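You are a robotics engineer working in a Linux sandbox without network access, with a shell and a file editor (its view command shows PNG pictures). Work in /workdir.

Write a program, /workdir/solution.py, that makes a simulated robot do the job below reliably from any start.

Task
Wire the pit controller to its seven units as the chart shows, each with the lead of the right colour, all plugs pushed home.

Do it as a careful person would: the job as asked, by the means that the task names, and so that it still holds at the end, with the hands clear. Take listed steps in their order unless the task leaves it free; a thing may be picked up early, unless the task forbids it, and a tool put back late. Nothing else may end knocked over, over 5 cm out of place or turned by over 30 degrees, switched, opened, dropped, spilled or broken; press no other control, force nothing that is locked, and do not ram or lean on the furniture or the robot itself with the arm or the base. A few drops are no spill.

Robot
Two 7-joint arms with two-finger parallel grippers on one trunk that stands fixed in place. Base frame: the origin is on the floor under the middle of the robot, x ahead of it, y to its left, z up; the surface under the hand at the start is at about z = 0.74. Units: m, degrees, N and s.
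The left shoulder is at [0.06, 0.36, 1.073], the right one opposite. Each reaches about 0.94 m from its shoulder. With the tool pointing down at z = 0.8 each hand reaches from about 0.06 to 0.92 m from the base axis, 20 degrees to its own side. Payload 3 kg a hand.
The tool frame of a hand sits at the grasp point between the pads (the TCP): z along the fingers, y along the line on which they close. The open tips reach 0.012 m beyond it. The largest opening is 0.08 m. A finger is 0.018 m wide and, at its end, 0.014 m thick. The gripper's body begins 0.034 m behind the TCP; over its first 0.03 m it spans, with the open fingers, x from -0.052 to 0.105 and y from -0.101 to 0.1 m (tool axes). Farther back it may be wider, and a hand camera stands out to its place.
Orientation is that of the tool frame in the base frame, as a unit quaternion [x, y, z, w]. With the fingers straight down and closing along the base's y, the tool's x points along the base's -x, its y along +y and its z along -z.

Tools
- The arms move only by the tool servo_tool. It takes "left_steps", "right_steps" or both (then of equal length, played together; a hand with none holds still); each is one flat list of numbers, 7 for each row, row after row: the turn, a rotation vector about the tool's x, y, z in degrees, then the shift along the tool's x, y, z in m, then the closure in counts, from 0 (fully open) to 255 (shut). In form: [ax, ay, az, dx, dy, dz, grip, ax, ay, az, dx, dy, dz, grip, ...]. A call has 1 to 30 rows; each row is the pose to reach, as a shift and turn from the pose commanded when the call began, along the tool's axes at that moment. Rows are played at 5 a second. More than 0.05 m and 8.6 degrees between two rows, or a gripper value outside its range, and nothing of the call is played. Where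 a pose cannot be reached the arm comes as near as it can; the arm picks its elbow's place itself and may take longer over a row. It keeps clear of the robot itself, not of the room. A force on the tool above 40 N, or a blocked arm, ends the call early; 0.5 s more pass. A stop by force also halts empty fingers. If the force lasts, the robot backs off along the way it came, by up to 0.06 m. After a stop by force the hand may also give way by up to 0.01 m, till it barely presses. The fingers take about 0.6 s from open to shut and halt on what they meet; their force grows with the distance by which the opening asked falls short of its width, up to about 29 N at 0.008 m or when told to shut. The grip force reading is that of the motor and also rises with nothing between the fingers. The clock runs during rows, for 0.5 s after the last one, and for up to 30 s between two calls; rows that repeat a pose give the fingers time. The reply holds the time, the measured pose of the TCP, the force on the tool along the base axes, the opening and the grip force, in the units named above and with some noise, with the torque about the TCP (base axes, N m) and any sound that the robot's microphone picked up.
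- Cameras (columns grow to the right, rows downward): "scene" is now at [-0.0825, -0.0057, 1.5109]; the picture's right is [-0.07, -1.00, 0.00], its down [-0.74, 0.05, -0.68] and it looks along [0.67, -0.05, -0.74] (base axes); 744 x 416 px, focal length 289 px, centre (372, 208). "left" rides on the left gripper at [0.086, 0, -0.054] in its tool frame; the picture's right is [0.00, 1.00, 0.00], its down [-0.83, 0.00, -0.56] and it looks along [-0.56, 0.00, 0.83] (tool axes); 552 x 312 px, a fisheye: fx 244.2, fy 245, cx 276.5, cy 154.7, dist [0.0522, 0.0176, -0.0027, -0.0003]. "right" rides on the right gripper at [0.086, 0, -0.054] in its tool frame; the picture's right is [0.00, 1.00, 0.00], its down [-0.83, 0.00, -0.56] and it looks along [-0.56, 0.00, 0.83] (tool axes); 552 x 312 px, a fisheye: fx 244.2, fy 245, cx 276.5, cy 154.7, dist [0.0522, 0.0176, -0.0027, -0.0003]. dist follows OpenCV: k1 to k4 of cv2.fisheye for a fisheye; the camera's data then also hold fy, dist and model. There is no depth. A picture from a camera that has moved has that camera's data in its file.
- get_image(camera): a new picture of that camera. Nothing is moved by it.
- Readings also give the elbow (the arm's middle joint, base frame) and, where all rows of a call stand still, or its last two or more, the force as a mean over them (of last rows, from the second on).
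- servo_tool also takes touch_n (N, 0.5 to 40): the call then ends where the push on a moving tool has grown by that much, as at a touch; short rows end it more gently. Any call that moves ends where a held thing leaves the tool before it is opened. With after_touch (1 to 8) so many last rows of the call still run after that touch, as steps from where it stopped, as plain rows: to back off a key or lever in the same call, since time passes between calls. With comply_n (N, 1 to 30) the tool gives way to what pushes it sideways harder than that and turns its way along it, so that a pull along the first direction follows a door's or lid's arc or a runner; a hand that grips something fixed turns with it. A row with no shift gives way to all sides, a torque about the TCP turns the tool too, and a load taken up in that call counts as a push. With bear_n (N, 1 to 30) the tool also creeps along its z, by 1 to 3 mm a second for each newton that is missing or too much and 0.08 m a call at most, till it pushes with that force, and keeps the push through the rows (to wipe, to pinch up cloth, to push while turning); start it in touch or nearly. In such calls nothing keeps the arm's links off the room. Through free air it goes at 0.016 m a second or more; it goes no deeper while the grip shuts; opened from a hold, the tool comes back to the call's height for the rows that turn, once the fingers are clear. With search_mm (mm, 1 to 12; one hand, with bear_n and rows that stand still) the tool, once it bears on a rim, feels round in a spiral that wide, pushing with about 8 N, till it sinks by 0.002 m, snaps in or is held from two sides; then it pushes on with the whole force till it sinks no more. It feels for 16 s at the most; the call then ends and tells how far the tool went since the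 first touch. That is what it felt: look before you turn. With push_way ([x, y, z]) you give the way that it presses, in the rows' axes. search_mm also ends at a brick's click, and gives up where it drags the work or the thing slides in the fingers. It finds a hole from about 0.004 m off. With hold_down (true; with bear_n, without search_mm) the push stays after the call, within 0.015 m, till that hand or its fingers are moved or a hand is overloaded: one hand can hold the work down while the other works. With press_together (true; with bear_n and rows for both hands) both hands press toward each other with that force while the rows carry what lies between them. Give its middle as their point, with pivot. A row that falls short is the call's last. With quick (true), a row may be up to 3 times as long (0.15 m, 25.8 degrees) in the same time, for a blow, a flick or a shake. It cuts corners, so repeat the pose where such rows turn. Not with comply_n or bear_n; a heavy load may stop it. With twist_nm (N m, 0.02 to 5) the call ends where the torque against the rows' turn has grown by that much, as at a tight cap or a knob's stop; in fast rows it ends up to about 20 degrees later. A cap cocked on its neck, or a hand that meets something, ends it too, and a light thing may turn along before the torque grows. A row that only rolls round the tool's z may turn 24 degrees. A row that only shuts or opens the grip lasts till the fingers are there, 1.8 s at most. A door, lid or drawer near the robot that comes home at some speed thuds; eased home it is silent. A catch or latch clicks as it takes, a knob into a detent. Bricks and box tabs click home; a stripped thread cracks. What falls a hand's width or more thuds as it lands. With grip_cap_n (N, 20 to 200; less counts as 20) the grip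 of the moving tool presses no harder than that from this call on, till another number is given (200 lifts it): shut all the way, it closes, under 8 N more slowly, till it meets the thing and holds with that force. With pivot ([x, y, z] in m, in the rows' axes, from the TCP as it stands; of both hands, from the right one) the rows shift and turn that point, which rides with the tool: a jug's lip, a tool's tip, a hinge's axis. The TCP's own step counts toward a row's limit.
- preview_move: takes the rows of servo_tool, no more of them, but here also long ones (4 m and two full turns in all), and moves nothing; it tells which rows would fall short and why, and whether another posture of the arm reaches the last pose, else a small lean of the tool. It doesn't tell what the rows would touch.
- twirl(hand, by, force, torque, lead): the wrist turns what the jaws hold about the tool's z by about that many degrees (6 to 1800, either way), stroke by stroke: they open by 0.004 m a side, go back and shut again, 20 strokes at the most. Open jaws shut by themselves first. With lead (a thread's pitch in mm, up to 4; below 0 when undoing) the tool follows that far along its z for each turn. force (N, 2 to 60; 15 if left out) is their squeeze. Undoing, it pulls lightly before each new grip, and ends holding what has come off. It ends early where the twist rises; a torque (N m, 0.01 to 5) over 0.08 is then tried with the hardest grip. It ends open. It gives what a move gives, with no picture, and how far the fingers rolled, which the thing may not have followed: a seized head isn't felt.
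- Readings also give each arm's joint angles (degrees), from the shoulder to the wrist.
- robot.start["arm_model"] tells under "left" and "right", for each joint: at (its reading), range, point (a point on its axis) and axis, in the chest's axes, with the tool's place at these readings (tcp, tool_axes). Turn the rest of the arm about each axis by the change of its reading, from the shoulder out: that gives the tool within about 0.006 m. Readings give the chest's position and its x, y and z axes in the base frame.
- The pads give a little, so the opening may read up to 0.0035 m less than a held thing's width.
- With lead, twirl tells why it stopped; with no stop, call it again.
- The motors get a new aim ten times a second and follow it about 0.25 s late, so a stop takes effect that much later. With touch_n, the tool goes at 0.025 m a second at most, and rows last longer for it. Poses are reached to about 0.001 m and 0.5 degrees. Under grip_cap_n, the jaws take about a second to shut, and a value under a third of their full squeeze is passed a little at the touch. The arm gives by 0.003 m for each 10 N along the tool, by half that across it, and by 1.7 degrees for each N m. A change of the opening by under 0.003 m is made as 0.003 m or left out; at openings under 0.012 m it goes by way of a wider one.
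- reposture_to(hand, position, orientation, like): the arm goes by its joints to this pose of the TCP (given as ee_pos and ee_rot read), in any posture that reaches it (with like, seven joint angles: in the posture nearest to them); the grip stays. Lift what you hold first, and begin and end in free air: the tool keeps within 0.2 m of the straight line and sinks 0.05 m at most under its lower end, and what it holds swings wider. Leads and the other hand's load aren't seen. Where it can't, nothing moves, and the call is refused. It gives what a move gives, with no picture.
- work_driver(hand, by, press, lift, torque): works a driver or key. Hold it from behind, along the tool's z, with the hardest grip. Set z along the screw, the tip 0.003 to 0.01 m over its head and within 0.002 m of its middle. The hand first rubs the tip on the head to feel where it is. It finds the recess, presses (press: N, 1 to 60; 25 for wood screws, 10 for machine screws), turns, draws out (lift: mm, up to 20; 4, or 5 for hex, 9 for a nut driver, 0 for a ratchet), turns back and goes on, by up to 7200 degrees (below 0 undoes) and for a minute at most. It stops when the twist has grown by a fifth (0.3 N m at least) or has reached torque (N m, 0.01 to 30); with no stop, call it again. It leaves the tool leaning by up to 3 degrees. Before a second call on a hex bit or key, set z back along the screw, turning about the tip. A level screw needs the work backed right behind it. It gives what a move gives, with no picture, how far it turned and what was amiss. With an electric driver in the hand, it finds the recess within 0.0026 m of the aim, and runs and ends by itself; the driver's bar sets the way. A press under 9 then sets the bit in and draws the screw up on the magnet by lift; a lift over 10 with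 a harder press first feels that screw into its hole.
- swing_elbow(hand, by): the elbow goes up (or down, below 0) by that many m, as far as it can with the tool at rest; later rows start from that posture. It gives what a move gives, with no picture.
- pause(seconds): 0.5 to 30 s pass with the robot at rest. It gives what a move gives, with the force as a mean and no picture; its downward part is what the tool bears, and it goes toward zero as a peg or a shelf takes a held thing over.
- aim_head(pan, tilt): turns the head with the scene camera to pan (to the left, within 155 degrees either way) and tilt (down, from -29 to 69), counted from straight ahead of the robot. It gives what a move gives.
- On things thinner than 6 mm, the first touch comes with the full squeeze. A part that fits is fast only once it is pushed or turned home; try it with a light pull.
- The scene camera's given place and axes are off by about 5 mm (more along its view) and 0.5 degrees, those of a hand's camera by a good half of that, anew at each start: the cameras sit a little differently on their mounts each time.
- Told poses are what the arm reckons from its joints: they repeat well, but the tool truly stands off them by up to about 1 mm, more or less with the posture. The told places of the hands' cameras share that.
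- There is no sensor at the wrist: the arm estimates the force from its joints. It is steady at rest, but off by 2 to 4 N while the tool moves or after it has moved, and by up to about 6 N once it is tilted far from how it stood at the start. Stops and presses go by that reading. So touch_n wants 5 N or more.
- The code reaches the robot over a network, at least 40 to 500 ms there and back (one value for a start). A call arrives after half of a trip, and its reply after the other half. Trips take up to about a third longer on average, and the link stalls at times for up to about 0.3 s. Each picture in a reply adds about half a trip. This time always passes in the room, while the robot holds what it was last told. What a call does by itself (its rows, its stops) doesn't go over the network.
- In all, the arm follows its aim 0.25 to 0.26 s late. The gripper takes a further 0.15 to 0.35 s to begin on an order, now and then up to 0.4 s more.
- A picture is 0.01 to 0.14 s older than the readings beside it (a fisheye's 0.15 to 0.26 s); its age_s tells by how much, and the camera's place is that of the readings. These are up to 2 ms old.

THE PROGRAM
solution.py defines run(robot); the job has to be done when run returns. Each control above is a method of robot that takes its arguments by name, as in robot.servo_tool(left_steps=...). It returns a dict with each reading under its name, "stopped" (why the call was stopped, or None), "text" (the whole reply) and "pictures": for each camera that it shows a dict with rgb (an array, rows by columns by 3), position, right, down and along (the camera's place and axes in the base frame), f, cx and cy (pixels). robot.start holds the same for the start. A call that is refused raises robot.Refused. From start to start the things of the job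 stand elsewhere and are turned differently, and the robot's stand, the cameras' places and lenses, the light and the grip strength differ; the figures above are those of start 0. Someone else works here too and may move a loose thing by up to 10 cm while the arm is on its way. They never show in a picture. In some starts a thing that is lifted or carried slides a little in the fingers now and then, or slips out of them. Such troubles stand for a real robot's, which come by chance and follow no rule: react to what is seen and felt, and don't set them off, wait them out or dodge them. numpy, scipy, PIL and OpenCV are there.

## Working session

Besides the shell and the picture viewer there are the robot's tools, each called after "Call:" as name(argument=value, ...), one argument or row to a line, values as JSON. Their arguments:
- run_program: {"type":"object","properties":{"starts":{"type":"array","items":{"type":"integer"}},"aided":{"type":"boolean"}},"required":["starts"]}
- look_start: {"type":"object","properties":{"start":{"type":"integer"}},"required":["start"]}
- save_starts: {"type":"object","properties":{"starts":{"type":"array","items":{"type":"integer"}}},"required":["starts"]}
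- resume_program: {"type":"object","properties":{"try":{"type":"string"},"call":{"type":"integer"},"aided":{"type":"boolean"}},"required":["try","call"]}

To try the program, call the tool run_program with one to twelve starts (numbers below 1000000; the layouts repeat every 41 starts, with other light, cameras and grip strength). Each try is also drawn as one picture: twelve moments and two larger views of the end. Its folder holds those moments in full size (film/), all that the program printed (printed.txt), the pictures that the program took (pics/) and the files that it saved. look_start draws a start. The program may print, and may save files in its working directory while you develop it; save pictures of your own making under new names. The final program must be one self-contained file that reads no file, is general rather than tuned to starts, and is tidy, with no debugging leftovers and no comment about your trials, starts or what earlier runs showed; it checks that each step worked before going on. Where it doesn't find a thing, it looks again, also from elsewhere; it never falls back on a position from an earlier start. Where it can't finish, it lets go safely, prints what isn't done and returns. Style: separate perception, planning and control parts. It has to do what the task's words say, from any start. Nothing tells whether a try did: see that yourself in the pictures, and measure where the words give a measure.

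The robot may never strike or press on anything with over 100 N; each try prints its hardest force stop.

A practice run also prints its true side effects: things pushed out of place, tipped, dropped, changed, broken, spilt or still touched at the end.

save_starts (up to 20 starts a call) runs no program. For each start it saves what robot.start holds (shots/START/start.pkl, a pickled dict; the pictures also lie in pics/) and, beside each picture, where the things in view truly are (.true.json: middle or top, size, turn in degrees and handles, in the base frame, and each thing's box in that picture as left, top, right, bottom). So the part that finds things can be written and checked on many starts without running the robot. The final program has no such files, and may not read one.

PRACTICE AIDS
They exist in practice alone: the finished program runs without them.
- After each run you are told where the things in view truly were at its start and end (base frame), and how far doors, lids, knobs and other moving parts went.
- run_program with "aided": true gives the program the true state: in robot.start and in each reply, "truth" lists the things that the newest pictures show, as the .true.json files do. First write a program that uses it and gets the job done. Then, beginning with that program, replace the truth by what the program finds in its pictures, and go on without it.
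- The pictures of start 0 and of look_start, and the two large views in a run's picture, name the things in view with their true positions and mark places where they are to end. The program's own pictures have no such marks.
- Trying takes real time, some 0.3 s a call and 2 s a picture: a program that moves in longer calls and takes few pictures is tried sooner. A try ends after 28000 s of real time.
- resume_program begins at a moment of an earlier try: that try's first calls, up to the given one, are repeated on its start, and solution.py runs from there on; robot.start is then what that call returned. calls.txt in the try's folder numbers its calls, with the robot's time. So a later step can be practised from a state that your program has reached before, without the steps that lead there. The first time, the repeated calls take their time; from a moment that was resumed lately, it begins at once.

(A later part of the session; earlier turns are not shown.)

```bash
cd /workdir && ls && ls src runs && cat src/a_common.py src/b_row.py
```

```text
base.py
cal.pkl
cam.py
ex1.py
ex2.py
ex3.py
ex4.py
ex5.py
mont.py
pics
runs
shots
show.py
solution.py
src
start0
t1.py
t2.py
t3.py
v
runs:
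002_start1
004_start0
005_start0
006_start0
007_start0
008_start0
009_start0
009_start14
009_start21
009_start26
009_start29
009_start5
009_start9

src:
a_common.py
b_row.py
c_chart.py
dbg.py
f_arm.py
"""Wire the pit controller to its seven units as the chart shows.

Parts: dimensions and geometry, perception, planning, control, and the job.
Lengths are in metres, angles in degrees, positions in the base frame.
"""
import itertools
from dataclasses import dataclass

import cv2
import numpy as np
from scipy.ndimage import map_coordinates
from scipy.optimize import least_squares, linear_sum_assignment
from scipy.spatial.transform import Rotation

# =============================================================================
# Dimensions and geometry
# =============================================================================

TABLE_Z = 0.74
TABLE_DEPTH = 0.35          # from the socket faces to the table's near edge
SOCKET_Z = TABLE_Z + 0.04
SOCKET_PITCH = 0.036
DISC_RADIUS = 0.011         # the grey disc round each socket
CONTROLLER_WIDTH = 0.27
CONTROLLER_TOP = TABLE_Z + 0.11
UNIT_TOP = TABLE_Z + 0.083
ROW_HALF_LENGTH = 0.47
PORTS = "ABCDEFG"

BODY_LENGTH = 0.026
BODY_WIDTH = 0.015
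BOOT_LENGTH = 0.012
LONG_PIN, SHORT_PIN = 0.030, 0.014
CORD_RADIUS = 0.002
AXIS_Z = TABLE_Z + BODY_WIDTH / 2   # axis of a plug that lies on the table

UP = np.array([0.0, 0.0, 1.0])


def direction(heading):
    """Level unit vector at this heading."""
    return np.array([np.cos(np.radians(heading)), np.sin(np.radians(heading)), 0.0])


def wrap(angle):
    return (angle + 180.0) % 360.0 - 180.0


def tool_rotation(heading=0.0, tilt=0.0):
    """Fingers down, swung by `tilt` toward `heading`; the camera trails behind them."""
    return Rotation.from_euler("ZY", [heading, 180.0 - tilt], degrees=True)


class View:
    """A picture with its camera model; `mount` corrects the told pose of the camera."""

    def __init__(self, picture, mount=None):
        self.picture = picture
        self.rgb = np.ascontiguousarray(picture["rgb"], dtype=np.float32)
        told = Rotation.from_matrix([picture["right"], picture["down"], picture["along"]])
        self.told_axes = told.as_matrix()
        self.focal = np.array([picture["f"], picture.get("fy", picture["f"])])
        self.centre = np.array([picture["cx"], picture["cy"]])
        self.dist = picture.get("dist")
        self.set_mount(np.zeros(6) if mount is None else mount)

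    def set_mount(self, mount):
        self.axes = Rotation.from_rotvec(mount[:3]).as_matrix() @ self.told_axes
        self.origin = np.asarray(self.picture["position"], float) + mount[3:] @ self.told_axes

    def _stretch(self, angle):
        k, a2 = self.dist, angle * angle
        return 1 + a2 * (k[0] + a2 * (k[1] + a2 * (k[2] + a2 * k[3])))

    def project(self, points):
        """Pixels of points; what lies behind the camera goes far out of the picture."""
        q = (np.asarray(points, float) - self.origin) @ self.axes.T
        if self.dist is None:
            scale = 1 / np.maximum(q[..., 2], 1e-4)
        else:
            radius = np.hypot(q[..., 0], q[..., 1]) + 1e-12
            angle = np.minimum(np.arctan2(radius, q[..., 2]), 1.5)
            scale = angle * self._stretch(angle) / radius
        return self.centre + self.focal * q[..., :2] * scale[..., None]

    def ray(self, pixels):
        flat = (np.asarray(pixels, float) - self.centre) / self.focal
        depth = np.ones(flat.shape[:-1])
        if self.dist is not None:
            angle = radius = np.linalg.norm(flat, axis=-1) + 1e-12
            for _ in range(10):
                angle = radius / self._stretch(angle)
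            depth = radius / np.tan(angle)
        return np.concatenate([flat, depth[..., None]], axis=-1) @ self.axes

    def sees(self, points, border=3):
        """Whether points fall inside the picture and inside the lens's image circle."""
        pixels = self.project(points)
        size = np.array(self.rgb.shape[1::-1])
        inside = np.all((pixels >= border) & (pixels < size - 1 - border), axis=-1)
        if self.dist is not None:
            inside &= np.linalg.norm(pixels - self.centre, axis=-1) < 0.47 * size[0]
        return inside

    def sample(self, points, image=None):
        """The picture (or an image in its pixels) resampled on a grid of points."""
        pixels = self.project(points).astype(np.float32)
        source = self.rgb if image is None else image
        return cv2.remap(source, pixels[..., 0], pixels[..., 1], cv2.INTER_LINEAR)


@dataclass
class Row:
    """The upright plane of the socket faces, through the foot of the controller's middle."""

    x: float
    y: float
    heading: float = 0.0

    @property
    def inward(self):
        return direction(self.heading)

    @property
    def leftward(self):
        return direction(self.heading + 90)

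    def point(self, side, out=0.0, z=SOCKET_Z):
        """Points `side` to the left of the middle and `out` in front of the faces."""
        side, out, z = (np.asarray(v, float)[..., None] for v in (side, out, z))
        return np.array([self.x, self.y, 0]) + side * self.leftward - out * self.inward + z * UP

    def side(self, points):
        return (np.asarray(points)[..., :2] - (self.x, self.y)) @ self.leftward[:2]

    def out(self, points):
        return ((self.x, self.y) - np.asarray(points)[..., :2]) @ self.inward[:2]


# =============================================================================
# Perception: the row of sockets
# =============================================================================

def grey(image):
    return image.mean(axis=-1).astype(np.float32)


def port_sides():
    return (3 - np.arange(len(PORTS))) * SOCKET_PITCH


def controller_pattern(step):
    """The lower part of the controller's face with the table before it, and its heights."""
    half = CONTROLLER_WIDTH / 2
    sides = np.arange(half + 0.04, -half - 0.04, -step)
    heights = np.arange(SOCKET_Z + 0.032, TABLE_Z - 0.02, -step)
    side, z = np.meshgrid(sides, heights)
    pattern = np.where((abs(side) < half) & (z > TABLE_Z), 0.0, 1.0)
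    for port in port_sides():
        pattern[np.hypot(side - port, z - SOCKET_Z) < DISC_RADIUS] = 0.8
        pattern[(abs(side - port) < 0.008) & (z > SOCKET_Z + 0.013)] = 0.6
    return cv2.GaussianBlur(pattern.astype(np.float32), (0, 0), 1.0), sides, heights


def locate_controller(view, near=None, step=0.002):
    """Rough place of the row, and how well the controller's face matches there (0 to 1)."""
    pattern, sides, heights = controller_pattern(step)
    if near is None:
        xs, ys = np.arange(0.45, 1.0, step), np.arange(0.7, -0.7, -step)
    else:
        xs, ys = near.x + np.arange(-0.03, 0.03, step), near.y + np.arange(0.21, -0.21, -step)
    y, z = np.meshgrid(ys, heights)
    best = (None, -1.0)
    for x in xs:
        strip = grey(view.sample(np.stack([np.full_like(y, x), y, z], axis=-1)))
        match = cv2.matchTemplate(strip, pattern, cv2.TM_CCOEFF_NORMED)[0]
        if match.max() > best[1]:
            best = (Row(x, ys[match.argmax()] - sides[0]), match.max())
    return best


def disc_match(view, row, sides, heights):
    """Likeness of the face plane to a light socket disc (dark ones are negative), on a grid."""
    step = abs(sides[1] - sides[0])
    pad = int(round((DISC_RADIUS + 0.003) / step))
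    offsets = np.arange(-pad, pad + 1) * step
    radius = np.hypot(*np.meshgrid(offsets, offsets))
    disc = (0.5 + 0.5 * np.tanh((DISC_RADIUS - radius) / 0.001)).astype(np.float32)
    ring = ((radius > 0.0055) & (radius < DISC_RADIUS + 0.003)).astype(np.float32)
    side, z = np.meshgrid(sides[0] + np.arange(-pad, len(sides) + pad) * step,
                          heights[0] + np.arange(-pad, len(heights) + pad) * step)
    points = row.point(side, 0.0, z)
    match = cv2.matchTemplate(grey(view.sample(points)), disc, cv2.TM_CCOEFF_NORMED, mask=ring)
    whole = cv2.erode(view.sees(points).astype(np.uint8), np.ones(disc.shape, np.uint8))
    return np.where(np.isfinite(match) & (whole[pad:-pad, pad:-pad] > 0), match, 0.0)


def find_unit_sockets(views, row):
    """Offsets along the row of the dark discs on either side of the controller, left first."""
    sides = np.arange(-0.6, 0.6, 0.001)
    heights = SOCKET_Z + np.arange(-0.008, 0.0081, 0.001)
    found = []
    for view in views:
        match = (-disc_match(view, row, sides, heights)).max(axis=0)
        match[abs(sides) < CONTROLLER_WIDTH / 2 + 0.015] = 0
        while match.max() > 0.85:
            side = sides[match.argmax()]
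            found.append((np.linalg.norm(row.point(side) - view.origin), side))
            match[abs(sides - side) < 0.03] = 0
    units = []
    for _, side in sorted(found):
        if all(abs(side - other) > 0.03 for other in units):
            units.append(side)
    return np.array(sorted(units, reverse=True))


def measure_disc(view, row, side, reach):
    """Pixel of the middle of the socket disc within `reach` of its expected place, or None."""
    to_camera = view.origin - row.point(side)
    distance = np.linalg.norm(to_camera)
    if distance > 0.36 or -to_camera @ row.inward < 0.5 * distance:
        return None
    offsets = np.arange(-reach, reach + 1e-6, 0.0005)
    match = disc_match(view, row, side + offsets, SOCKET_Z + offsets)
    if abs(side) > CONTROLLER_WIDTH / 2:
        match = -match
    i, j = np.unravel_index(match.argmax(), match.shape)
    if match[i, j] < 0.88 or not (0 < i < len(offsets) - 1 and 0 < j < len(offsets) - 1):
        return None

    def peak(a, b, c):
        return 0.0005 * 0.5 * (a - c) / min(a - 2 * b + c, -1e-9)

    return view.project(row.point(side + offsets[j] + peak(*match[i, j - 1:j + 2]), 0.0,
                                  SOCKET_Z + offsets[i] + peak(*match[i - 1:i + 2, j])))


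def fit_row(views, row, unit_sides):
    """Fit the row, its units' sockets and the mounts of the hand cameras to all pictures.

    `views` holds a list of pictures for each hand. Returns the row, the units' offsets,
    the mounts, and the pixel errors of each hand.
    """
    hands = list(views)
    spread = np.r_[np.full(3, np.radians(0.35)), np.full(3, 0.0025)]

    def unpack(v):
        mounts = {hand: v[4 + 6 * i:10 + 6 * i] * spread for i, hand in enumerate(hands)}
        for hand in hands:
            for view in views[hand]:
                view.set_mount(mounts[hand])
        return Row(*v[:3]), np.r_[port_sides(), v[4 + 6 * len(hands):]], mounts

    def pixel_errors(v, sightings):
        fitted, sides, _ = unpack(v)
        sockets = fitted.point(sides, 0.0, SOCKET_Z + v[3] * 0.0006)
        return {hand: np.concatenate([(view.project(sockets[k]) - pixels).ravel()
                                      for view, k, pixels in sightings[hand]] or [np.zeros(0)])
                for hand in hands}

    def residuals(v, sightings):
        errors = np.concatenate(list(pixel_errors(v, sightings).values())) / 0.5
        return np.r_[errors / (1 + (errors / 3) ** 2) ** 0.25, v[3:4 + 6 * len(hands)], v[2] / 3]

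    v = np.r_[row.x, row.y, row.heading, 0.0, np.zeros(6 * len(hands)), unit_sides]
    for reach in (0.012, 0.004):
        row, sides, _ = unpack(v)
        sightings = {hand: [] for hand in hands}
        for hand in hands:
            for view in views[hand]:
                pixels = [measure_disc(view, row, side, reach) for side in sides]
                seen = [k for k, pixel in enumerate(pixels) if pixel is not None]
                if seen:
                    sightings[hand].append((view, seen, np.array([pixels[k] for k in seen])))
        v = least_squares(residuals, v, args=(sightings,), x_scale="jac").x
    row, sides, mounts = unpack(v)
    return row, sides[len(PORTS):], mounts, pixel_errors(v, sightings)
```

```bash
cd /workdir && cat src/c_chart.py src/f_arm.py src/dbg.py show.py && nproc && free -g
```

```text
# =============================================================================
# Perception: colours and the chart
# =============================================================================

HUES = {"red": 2.0, "yellow": 46.0, "green": 135.0, "blue": 218.0, "purple": 275.0}
COLOURS = (*HUES, "black", "white")

CHART_LINE_PITCH = 0.0332
CHART_TILE = (0.040, 0.026)         # the dark tile that bears a port's letter
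CHART_BAR = (0.028, 0.180)          # the colour bar and the unit's name,
CHART_NAME = (0.190, 0.343)         # as distances from the middle of the tile


def ramp(values, zero, one):
    return np.clip((values - zero) / (one - zero), 0.0, 1.0)


def colour_shares(relative):
    """Share (0 to 1) of each lead colour in pixels given relative to a neutral ground."""
    hue, saturation, _ = cv2.split(cv2.cvtColor(relative.astype(np.float32), cv2.COLOR_RGB2HSV))
    level = grey(relative)
    vivid = ramp(saturation, 0.17, 0.52) * ramp(np.ptp(relative, axis=-1), 0.12, 0.25)
    shares = {name: vivid * ramp(abs(wrap(hue - centre)), 34.0, 22.0) for name, centre in HUES.items()}
    shares["black"] = ramp(level, 0.70, 0.50) * (1 - vivid)
    shares["white"] = ramp(level, 1.10, 1.32) * ramp(saturation, 0.3, 0.15)
    return shares


def locate_chart(view, row, step=0.002):
    """Side, height and distance (`out`) of the first letter tile of the chart, or None."""
    side, drop = np.meshgrid(np.arange(-0.045, 0.02, step),
                             np.arange(-0.02, len(PORTS) * CHART_LINE_PITCH - 0.012, step))
    pattern = np.ones(side.shape, np.float32)
    for line in range(len(PORTS)):
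        across, down = abs(side), abs(drop - line * CHART_LINE_PITCH)
        pattern[(across < CHART_TILE[0] / 2) & (down < CHART_TILE[1] / 2)] = 0.0
        pattern[(across < 0.008) & (down < 0.008)] = 0.45
    pattern = cv2.GaussianBlur(pattern, (0, 0), 0.8)
    sides, heights = np.arange(0.4, -0.3, -step), np.arange(1.25, 0.8, -step)
    grid_side, grid_z = np.meshgrid(sides, heights)
    best, tile = 0.7, None
    for out in np.arange(-0.10, -0.26, -0.005):
        image = grey(view.sample(row.point(grid_side, out, grid_z)))
        _, score, _, (j, i) = cv2.minMaxLoc(cv2.matchTemplate(image, pattern, cv2.TM_CCOEFF_NORMED))
        if score > best:
            best, tile = score, (sides[j] + side[0, 0], heights[i] + drop[0, 0], out)
    return tile


def face_patch(view, row, sides, heights, out, step):
    """An upright patch parallel to the faces, between two sides and two heights."""
    side, z = np.meshgrid(np.arange(*sides, -step), np.arange(*heights, -step))
    return view.sample(row.point(side, out, z))


def split_words(patch):
    """Cut a line of dark print into its words, each with a small margin."""
    ink = ramp(patch, np.percentile(patch, 80), np.percentile(patch, 3))
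    rows = np.flatnonzero(ink.mean(axis=1) > 0.4 * ink.mean(axis=1).max())
    columns = np.flatnonzero(ink[rows].max(axis=0) > 0.5)
    words = np.split(columns, np.flatnonzero(np.diff(columns) > 0.33 * len(rows)) + 1)
    return [(patch[max(rows[0] - 2, 0):rows[-1] + 3, max(word[0] - 2, 0):word[-1] + 3], len(rows))
            for word in words if len(word) > len(rows)]


def word_match(word, height, label):
    """Best likeness of a word, at any size of print, to a part of a unit's label."""
    best = 0.0
    for scale in np.geomspace(13, 30, 24) / height:
        resized = cv2.resize(word, None, fx=scale, fy=scale, interpolation=cv2.INTER_LINEAR)
        if resized.shape[0] < label.shape[0] and resized.shape[1] < label.shape[1]:
            best = max(best, cv2.matchTemplate(label, resized, cv2.TM_CCOEFF_NORMED).max())
    return best


def unit_label(views, row, side):
    """The print above a unit's socket, from the picture that faces it best."""
    def slant(view):
        way = row.point(side) - view.origin
        return np.linalg.norm(way) ** 2 / (way @ row.inward) ** 1.5

    corners = row.point(side + np.array([-0.04, 0.04]), 0.0, UNIT_TOP)
    view = min(views, key=lambda v: slant(v) + (not v.sees(corners).all()))
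    patch = face_patch(view, row, (side + 0.042, side - 0.042), (UNIT_TOP + 0.004, SOCKET_Z + 0.008),
                       0.0, 0.0005)
    return cv2.GaussianBlur(grey(patch), (0, 0), 1.0)


def read_chart(view, row, labels):
    """For each port, the colour of its lead and the index of its unit's label; or None."""
    tile = locate_chart(view, row)
    if tile is None:
        return None
    side, top, out = tile
    colour_fit = np.zeros((len(PORTS), len(COLOURS)))
    name_fit = np.zeros((len(PORTS), len(labels)))
    for line in range(len(PORTS)):
        z = top - line * CHART_LINE_PITCH
        name = face_patch(view, row, side - np.array(CHART_NAME), (z + 0.014, z - 0.014), out, 0.0005)
        bar = face_patch(view, row, side - np.array(CHART_BAR), (z + 0.005, z - 0.005), out, 0.001)
        paper = np.percentile(name.reshape(-1, 3), 80, axis=0)
        shares = colour_shares(np.median(bar, axis=(0, 1), keepdims=True) / (0.72 * paper))
        colour_fit[line] = [shares[colour].item() for colour in COLOURS]
        words = split_words(grey(name))
        if words:
            name_fit[line] = [np.mean([word_match(*word, label) for word in words]) for label in labels]
    lines, colours = linear_sum_assignment(-colour_fit)
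    _, units = linear_sum_assignment(-name_fit)
    if colour_fit[lines, colours].min() < 0.3 or name_fit[lines, units].min() < 0.6:
        return None
    return [(COLOURS[colour], unit) for colour, unit in zip(colours, units)]


# =============================================================================
# Control: one arm
# =============================================================================

MAX_OPENING = 0.08
ROWS_PER_CALL = 30


@dataclass
class Waypoint:
    """A pose of the TCP, the opening on the way there, and the longest step per row."""

    position: np.ndarray
    rotation: Rotation
    opening: float = None
    step: float = 0.045
    rest: int = 0           # rows to stand still on arrival


class Arm:
    """Drives one arm along poses given in the base frame and keeps its latest readings."""

    def __init__(self, robot, name):
        self.robot, self.name = robot, name
        self.sign = 1 if name == "left" else -1
        self.mount = np.zeros(6)
        self.opening = MAX_OPENING
        self._read(robot.start)
        self.aim, self.aim_rotation = self.position, self.rotation

    def _read(self, reply):
        self.position = np.array(reply[f"{self.name}_ee_pos"], float)
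        self.rotation = Rotation.from_quat(reply[f"{self.name}_ee_rot"])
        self.width = reply[f"{self.name}_gripper_width"]
        self.force = np.array(reply[f"{self.name}_force"], float)
        self.stopped = reply.get("stopped")
        self.heard = str(reply.get("heard", ""))

    def _steps(self, poses):
        """Poses as rows: turns and shifts from the commanded pose, in its axes."""
        back = self.aim_rotation.inv()
        rows = [[*(back * rotation).as_rotvec(degrees=True), *back.apply(position - self.aim),
                 255 * (1 - opening / MAX_OPENING)] for position, rotation, opening in poses]
        return {f"{self.name}_steps": [float(v) for row in rows for v in row]}

    def _interpolate(self, waypoints):
        position, rotation, opening = self.aim, self.aim_rotation, self.opening
        poses = []
        for point in waypoints:
            shift = point.position - position
            turn = (rotation.inv() * point.rotation).as_rotvec()
            opening = opening if point.opening is None else point.opening
            count = int(np.ceil(max(1, np.linalg.norm(shift) / point.step,
                                    np.degrees(np.linalg.norm(turn)) / 7.5)))
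            poses += [(position + shift * part, rotation * Rotation.from_rotvec(turn * part), opening)
                      for part in np.arange(1, count + 1) / count]
            poses += poses[-1:] * point.rest
            position, rotation = point.position, point.rotation
        return poses

    def move(self, *waypoints, **options):
        """Go through the waypoints; tells whether the arm got there without a stop."""
        poses = self._interpolate(waypoints)
        heard = ""
        for first in range(0, len(poses), ROWS_PER_CALL):
            part = poses[first:first + ROWS_PER_CALL]
            self._read(self.robot.servo_tool(**self._steps(part), **options))
            heard += self.heard
            self.aim, self.aim_rotation, self.opening = part[-1]
            if self.stopped:
                self.aim, self.aim_rotation = self.position, self.rotation
                break
        self.heard = heard
        return not self.stopped

    def look(self):
        reply = self.robot.get_image(camera=self.name)
        return View(reply["pictures"][self.name], self.mount)




import pickle as _pickle, time as _time
class _Recorder:
    def __init__(self, robot):
        self._r=robot; self.start=robot.start; self.Refused=robot.Refused; self.log=[('start',{},robot.start)]
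    def __getattr__(self,name):
        f=getattr(self._r,name)
        def call(**kw):
            r=f(**kw); self.log.append((name,kw,r)); return r
        return call
_run=run
def run(robot):
    global REC
    REC=rec=_Recorder(robot)
    try: _run(rec)
    finally: _pickle.dump(rec.log,open('log.pkl','wb'))
import pickle,cv2,numpy as np,sys,glob
def pics(d):
    log=pickle.load(open(d+'/log.pkl','rb'))
    return [(i,c,p,r) for i,(n,kw,r) in enumerate(log) if n=='get_image' for c,p in r['pictures'].items()]
if __name__=='__main__':
    P=pics(sys.argv[1])
    sel=eval(sys.argv[2]) if len(sys.argv)>2 else range(len(P))
    cols=int(sys.argv[3]) if len(sys.argv)>3 else 3
    ims=[]
    for k in sel:
        if k>=len(P): continue
        i,c,p,r=P[k]; p=p['rgb']
        im=p[::-1,::-1].copy() if p.shape[0]==312 else cv2.resize(p,(552,312))
        cv2.putText(im,f'{k} call{i} {c}',(5,15),0,.5,(255,0,0),1); ims.append(im)
    while len(ims)%cols: ims.append(ims[0]*0)
    cv2.imwrite('v/m0.png',np.vstack([np.hstack(ims[j:j+cols]) for j in range(0,len(ims),cols)])[...,::-1])
2
               total        used        free      shared  buff/cache   available
Mem:               3           0           3           0           0           3
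Swap:              0           0           0
```

```bash
cd /workdir && cat t3.py | head -60; tail -60 solution.py | head -50; python3 show.py runs/009_start21 "[0,1,4,9,12,2]" 2; python3 -c "
import json;d=json.load(open('shots/21/pics/000_scene.true.json'));print(json.dumps(d)[:3000])"
```

```text
import pickle,time,glob
from show import pics
exec(open('src/a_common.py').read()+open('src/b_row.py').read()+open('src/c_chart.py').read().replace("    if colour_fit[lines","    G['fits']=colour_fit,name_fit,tile\n    if colour_fit[lines"))
G={}
np.set_printoptions(precision=2,suppress=True,linewidth=200)
cal=pickle.load(open('cal.pkl','rb'))
for d in cal:
    P=pics(d); x,y,h,U,M=cal[d]; row=Row(x,y,h)
    V=[View(p,M.get(c)) for i,c,p,r in P]
    labels=[unit_label([V[k] for k in (2,5,10,13)],row,s) for s in U]
    for k in (8,16):
        t=time.time(); res=read_chart(V[k],row,labels)
        cf,nf,tile=G['fits']; srt=np.sort(nf,axis=1)
        print(d[9:],res and ' '.join(f'{c[:3]}{u}' for c,u in res),np.array(tile)*100,cf.max(1).min().round(2),srt[:,-1],srt[:,-2].max().round(2),round(time.time()-t,1))
            opening = opening if point.opening is None else point.opening
            count = int(np.ceil(max(1, np.linalg.norm(shift) / point.step,
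                                    np.degrees(np.linalg.norm(turn)) / 7.5)))
            poses += [(position + shift * part, rotation * Rotation.from_rotvec(turn * part), opening)
                      for part in np.arange(1, count + 1) / count]
            poses += poses[-1:] * point.rest
            position, rotation = point.position, point.rotation
        return poses

    def move(self, *waypoints, **options):
        """Go through the waypoints; tells whether the arm got there without a stop."""
        poses = self._interpolate(waypoints)
        heard = ""
        for first in range(0, len(poses), ROWS_PER_CALL):
            part = poses[first:first + ROWS_PER_CALL]
            self._read(self.robot.servo_tool(**self._steps(part), **options))
            heard += self.heard
            self.aim, self.aim_rotation, self.opening = part[-1]
            if self.stopped:
                self.aim, self.aim_rotation = self.position, self.rotation
                break
        self.heard = heard
        return not self.stopped

    def look(self):
        reply = self.robot.get_image(camera=self.name)
        return View(reply["pictures"][self.name], self.mount)


def run(robot):
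    arms=[Arm(robot,'left'),Arm(robot,'right')]
    def park(a): a.move(Waypoint(np.array([0.42,a.sign*0.47,1.05]),tool_rotation()))
    for a in arms: park(a)
    row,sc=locate_controller(View(robot.get_image(camera='scene')['pictures']['scene']))
    print(row,sc)
    for a in arms:
        s=a.sign
        poses=[(0.25,0.15,1.06,0,-10),(0.30,0.09,0.86,0,30),(0.22,0.13,0.86,-35,15),(0.10,0.13,0.90,0,-5),(0.06,0.09,0.86,0,30),(0.05,0.13,0.86,30,15),(0.15,0.13,0.85,0,50),(0.0,0.08,1.06,0,70)]
        for side,out,z,h,t in poses:
            a.move(Waypoint(row.point(s*side,out,z),tool_rotation(s*h,t),rest=1))
            print(a.name,np.round((a.position-a.aim)*1000,1),np.round(np.degrees((a.rotation.inv()*a.aim_rotation).magnitude()),2),a.stopped, robot.log[-1][2][a.name+'_joint angles'])
            a.look()
        park(a)


import pickle as _pickle, time as _time
class _Recorder:
    def __init__(self, robot):
        self._r=robot; self.start=robot.start; self.Refused=robot.Refused; self.log=[('start',{},robot.start)]
    def __getattr__(self,name):
{"time_s": 0.0, "things": [{"name": "black lead", "centre": [0.432, 0.011, 0.743], "corners": [[0.537, -0.003, 0.747], [0.53, 0.051, 0.747], [0.349, 0.025, 0.742], [0.352, -0.019, 0.742]], "top_z": 0.748, "box": [323, 220, 353, 274]}, {"name": "black plug", "centre": [0.562, 0.055, 0.747], "size": [0.015, 0.015, 0.068], "yaw": -83.0, "tilt": 90, "foot_top_z": [0.74, 0.755], "box": [320, 208, 326, 223]}, {"name": "black plug", "centre": [0.569, 0.001, 0.747], "size": [0.015, 0.015, 0.068], "yaw": -83.0, "tilt": 90, "foot_top_z": [0.74, 0.755], "box": [335, 205, 342, 220]}, {"name": "red lead", "centre": [0.433, -0.162, 0.745], "corners": [[0.538, -0.163, 0.747], [0.356, -0.125, 0.742], [0.346, -0.16, 0.742], [0.525, -0.215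, 0.748]], "top_z": 0.748, "box": [382, 214, 404, 266]}, {"name": "red plug", "centre": [0.569, -0.17, 0.747], "size": [0.015, 0.015, 0.068], "yaw": -104.0, "tilt": 90, "foot_top_z": [0.74, 0.755], "box": [385, 199, 390, 214]}, {"name": "red plug", "centre": [0.556, -0.223, 0.748], "size": [0.015, 0.015, 0.068], "yaw": -105.0, "tilt": 89, "foot_top_z": [0.74, 0.756], "box": [401, 200, 406, 215]}, {"name": "yellow lead", "centre": [0.453, 0.302, 0.743], "corners": [[0.557, 0.317, 0.747], [0.372, 0.332, 0.742], [0.375, 0.285, 0.742], [0.551, 0.263, 0.747]], "top_z": 0.748, "box": [226, 226, 259, 281]}, {"name": "yellow plug", "centre": [0.589, 0.313, 0.747], "size": [0.015, 0.015, 0.068], "yaw": -97.0, "tilt": 90, "foot_top_z": [0.74, 0.755], "box": [239, 211, 247, 227]}, {"name": "yellow plug", "centre": [0.583, 0.259, 0.747], "size": [0.015, 0.015, 0.068], "yaw": -97.0, "tilt": 90, "foot_top_z": [0.74, 0.755], "box": [256, 210, 263, 226]}, {"name": "purple lead", "centre": [0.435, -0.414, 0.743], "corners": [[0.54, -0.426, 0.747], [0.532, -0.372, 0.747], [0.349, -0.407, 0.742], [0.365, -0.451, 0.742]], "top_z": 0.748, "box": [447, 204, 489, 253]}, {"name": "purple plug", "centre": [0.564, -0.367, 0.747], "size": [0.015, 0.015, 0.068], "yaw": -81.0, "tilt": 90, "foot_top_z": [0.74, 0.755], "box": [438, 194, 448, 208]}, {"name": "purple plug", "centre": [0.572, -0.421, 0.747], "size": [0.015, 0.015, 0.068], "yaw": -81.0, "tilt": 90, "foot_top_z": [0.74, 0.755], "box": [452, 191, 462, 205]}, {"name": "green lead", "centre": [0.515, -0.274, 0.743], "corners": [[0.619, -0.254, 0.747], [0.433, -0.247, 0.742], [0.431, -0.288, 0.742], [0.615, -0.308, 0.747]], "top_z": 0.748, "box": [408, 193, 434, 239]}, {"name": "green plug", "centre": [0.643, -0.256, 0.747], "size": [0.015, 0.015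, 0.052], "yaw": -94.0, "tilt": 90, "foot_top_z": [0.74, 0.755], "box": [404, 184, 410, 194]}, {"name": "green plug", "centre": [0.639, -0.31, 0.747], "size": [0.015, 0.015, 0.052], "yaw": -94.0, "tilt": 90, "foot_top_z": [0.74, 0.755], "box": [419, 183, 424, 193]}, {"name": "blue lead", "centre": [0.501, 0.178, 0.743], "corners": [[0.607, 0.171, 0.747], [0.428, 0.224, 0.742], [0.417, 0.185, 0.742], [0.59, 0.12, 0.747]], "top_z": 0.748, "box": [267, 210, 303, 2
```

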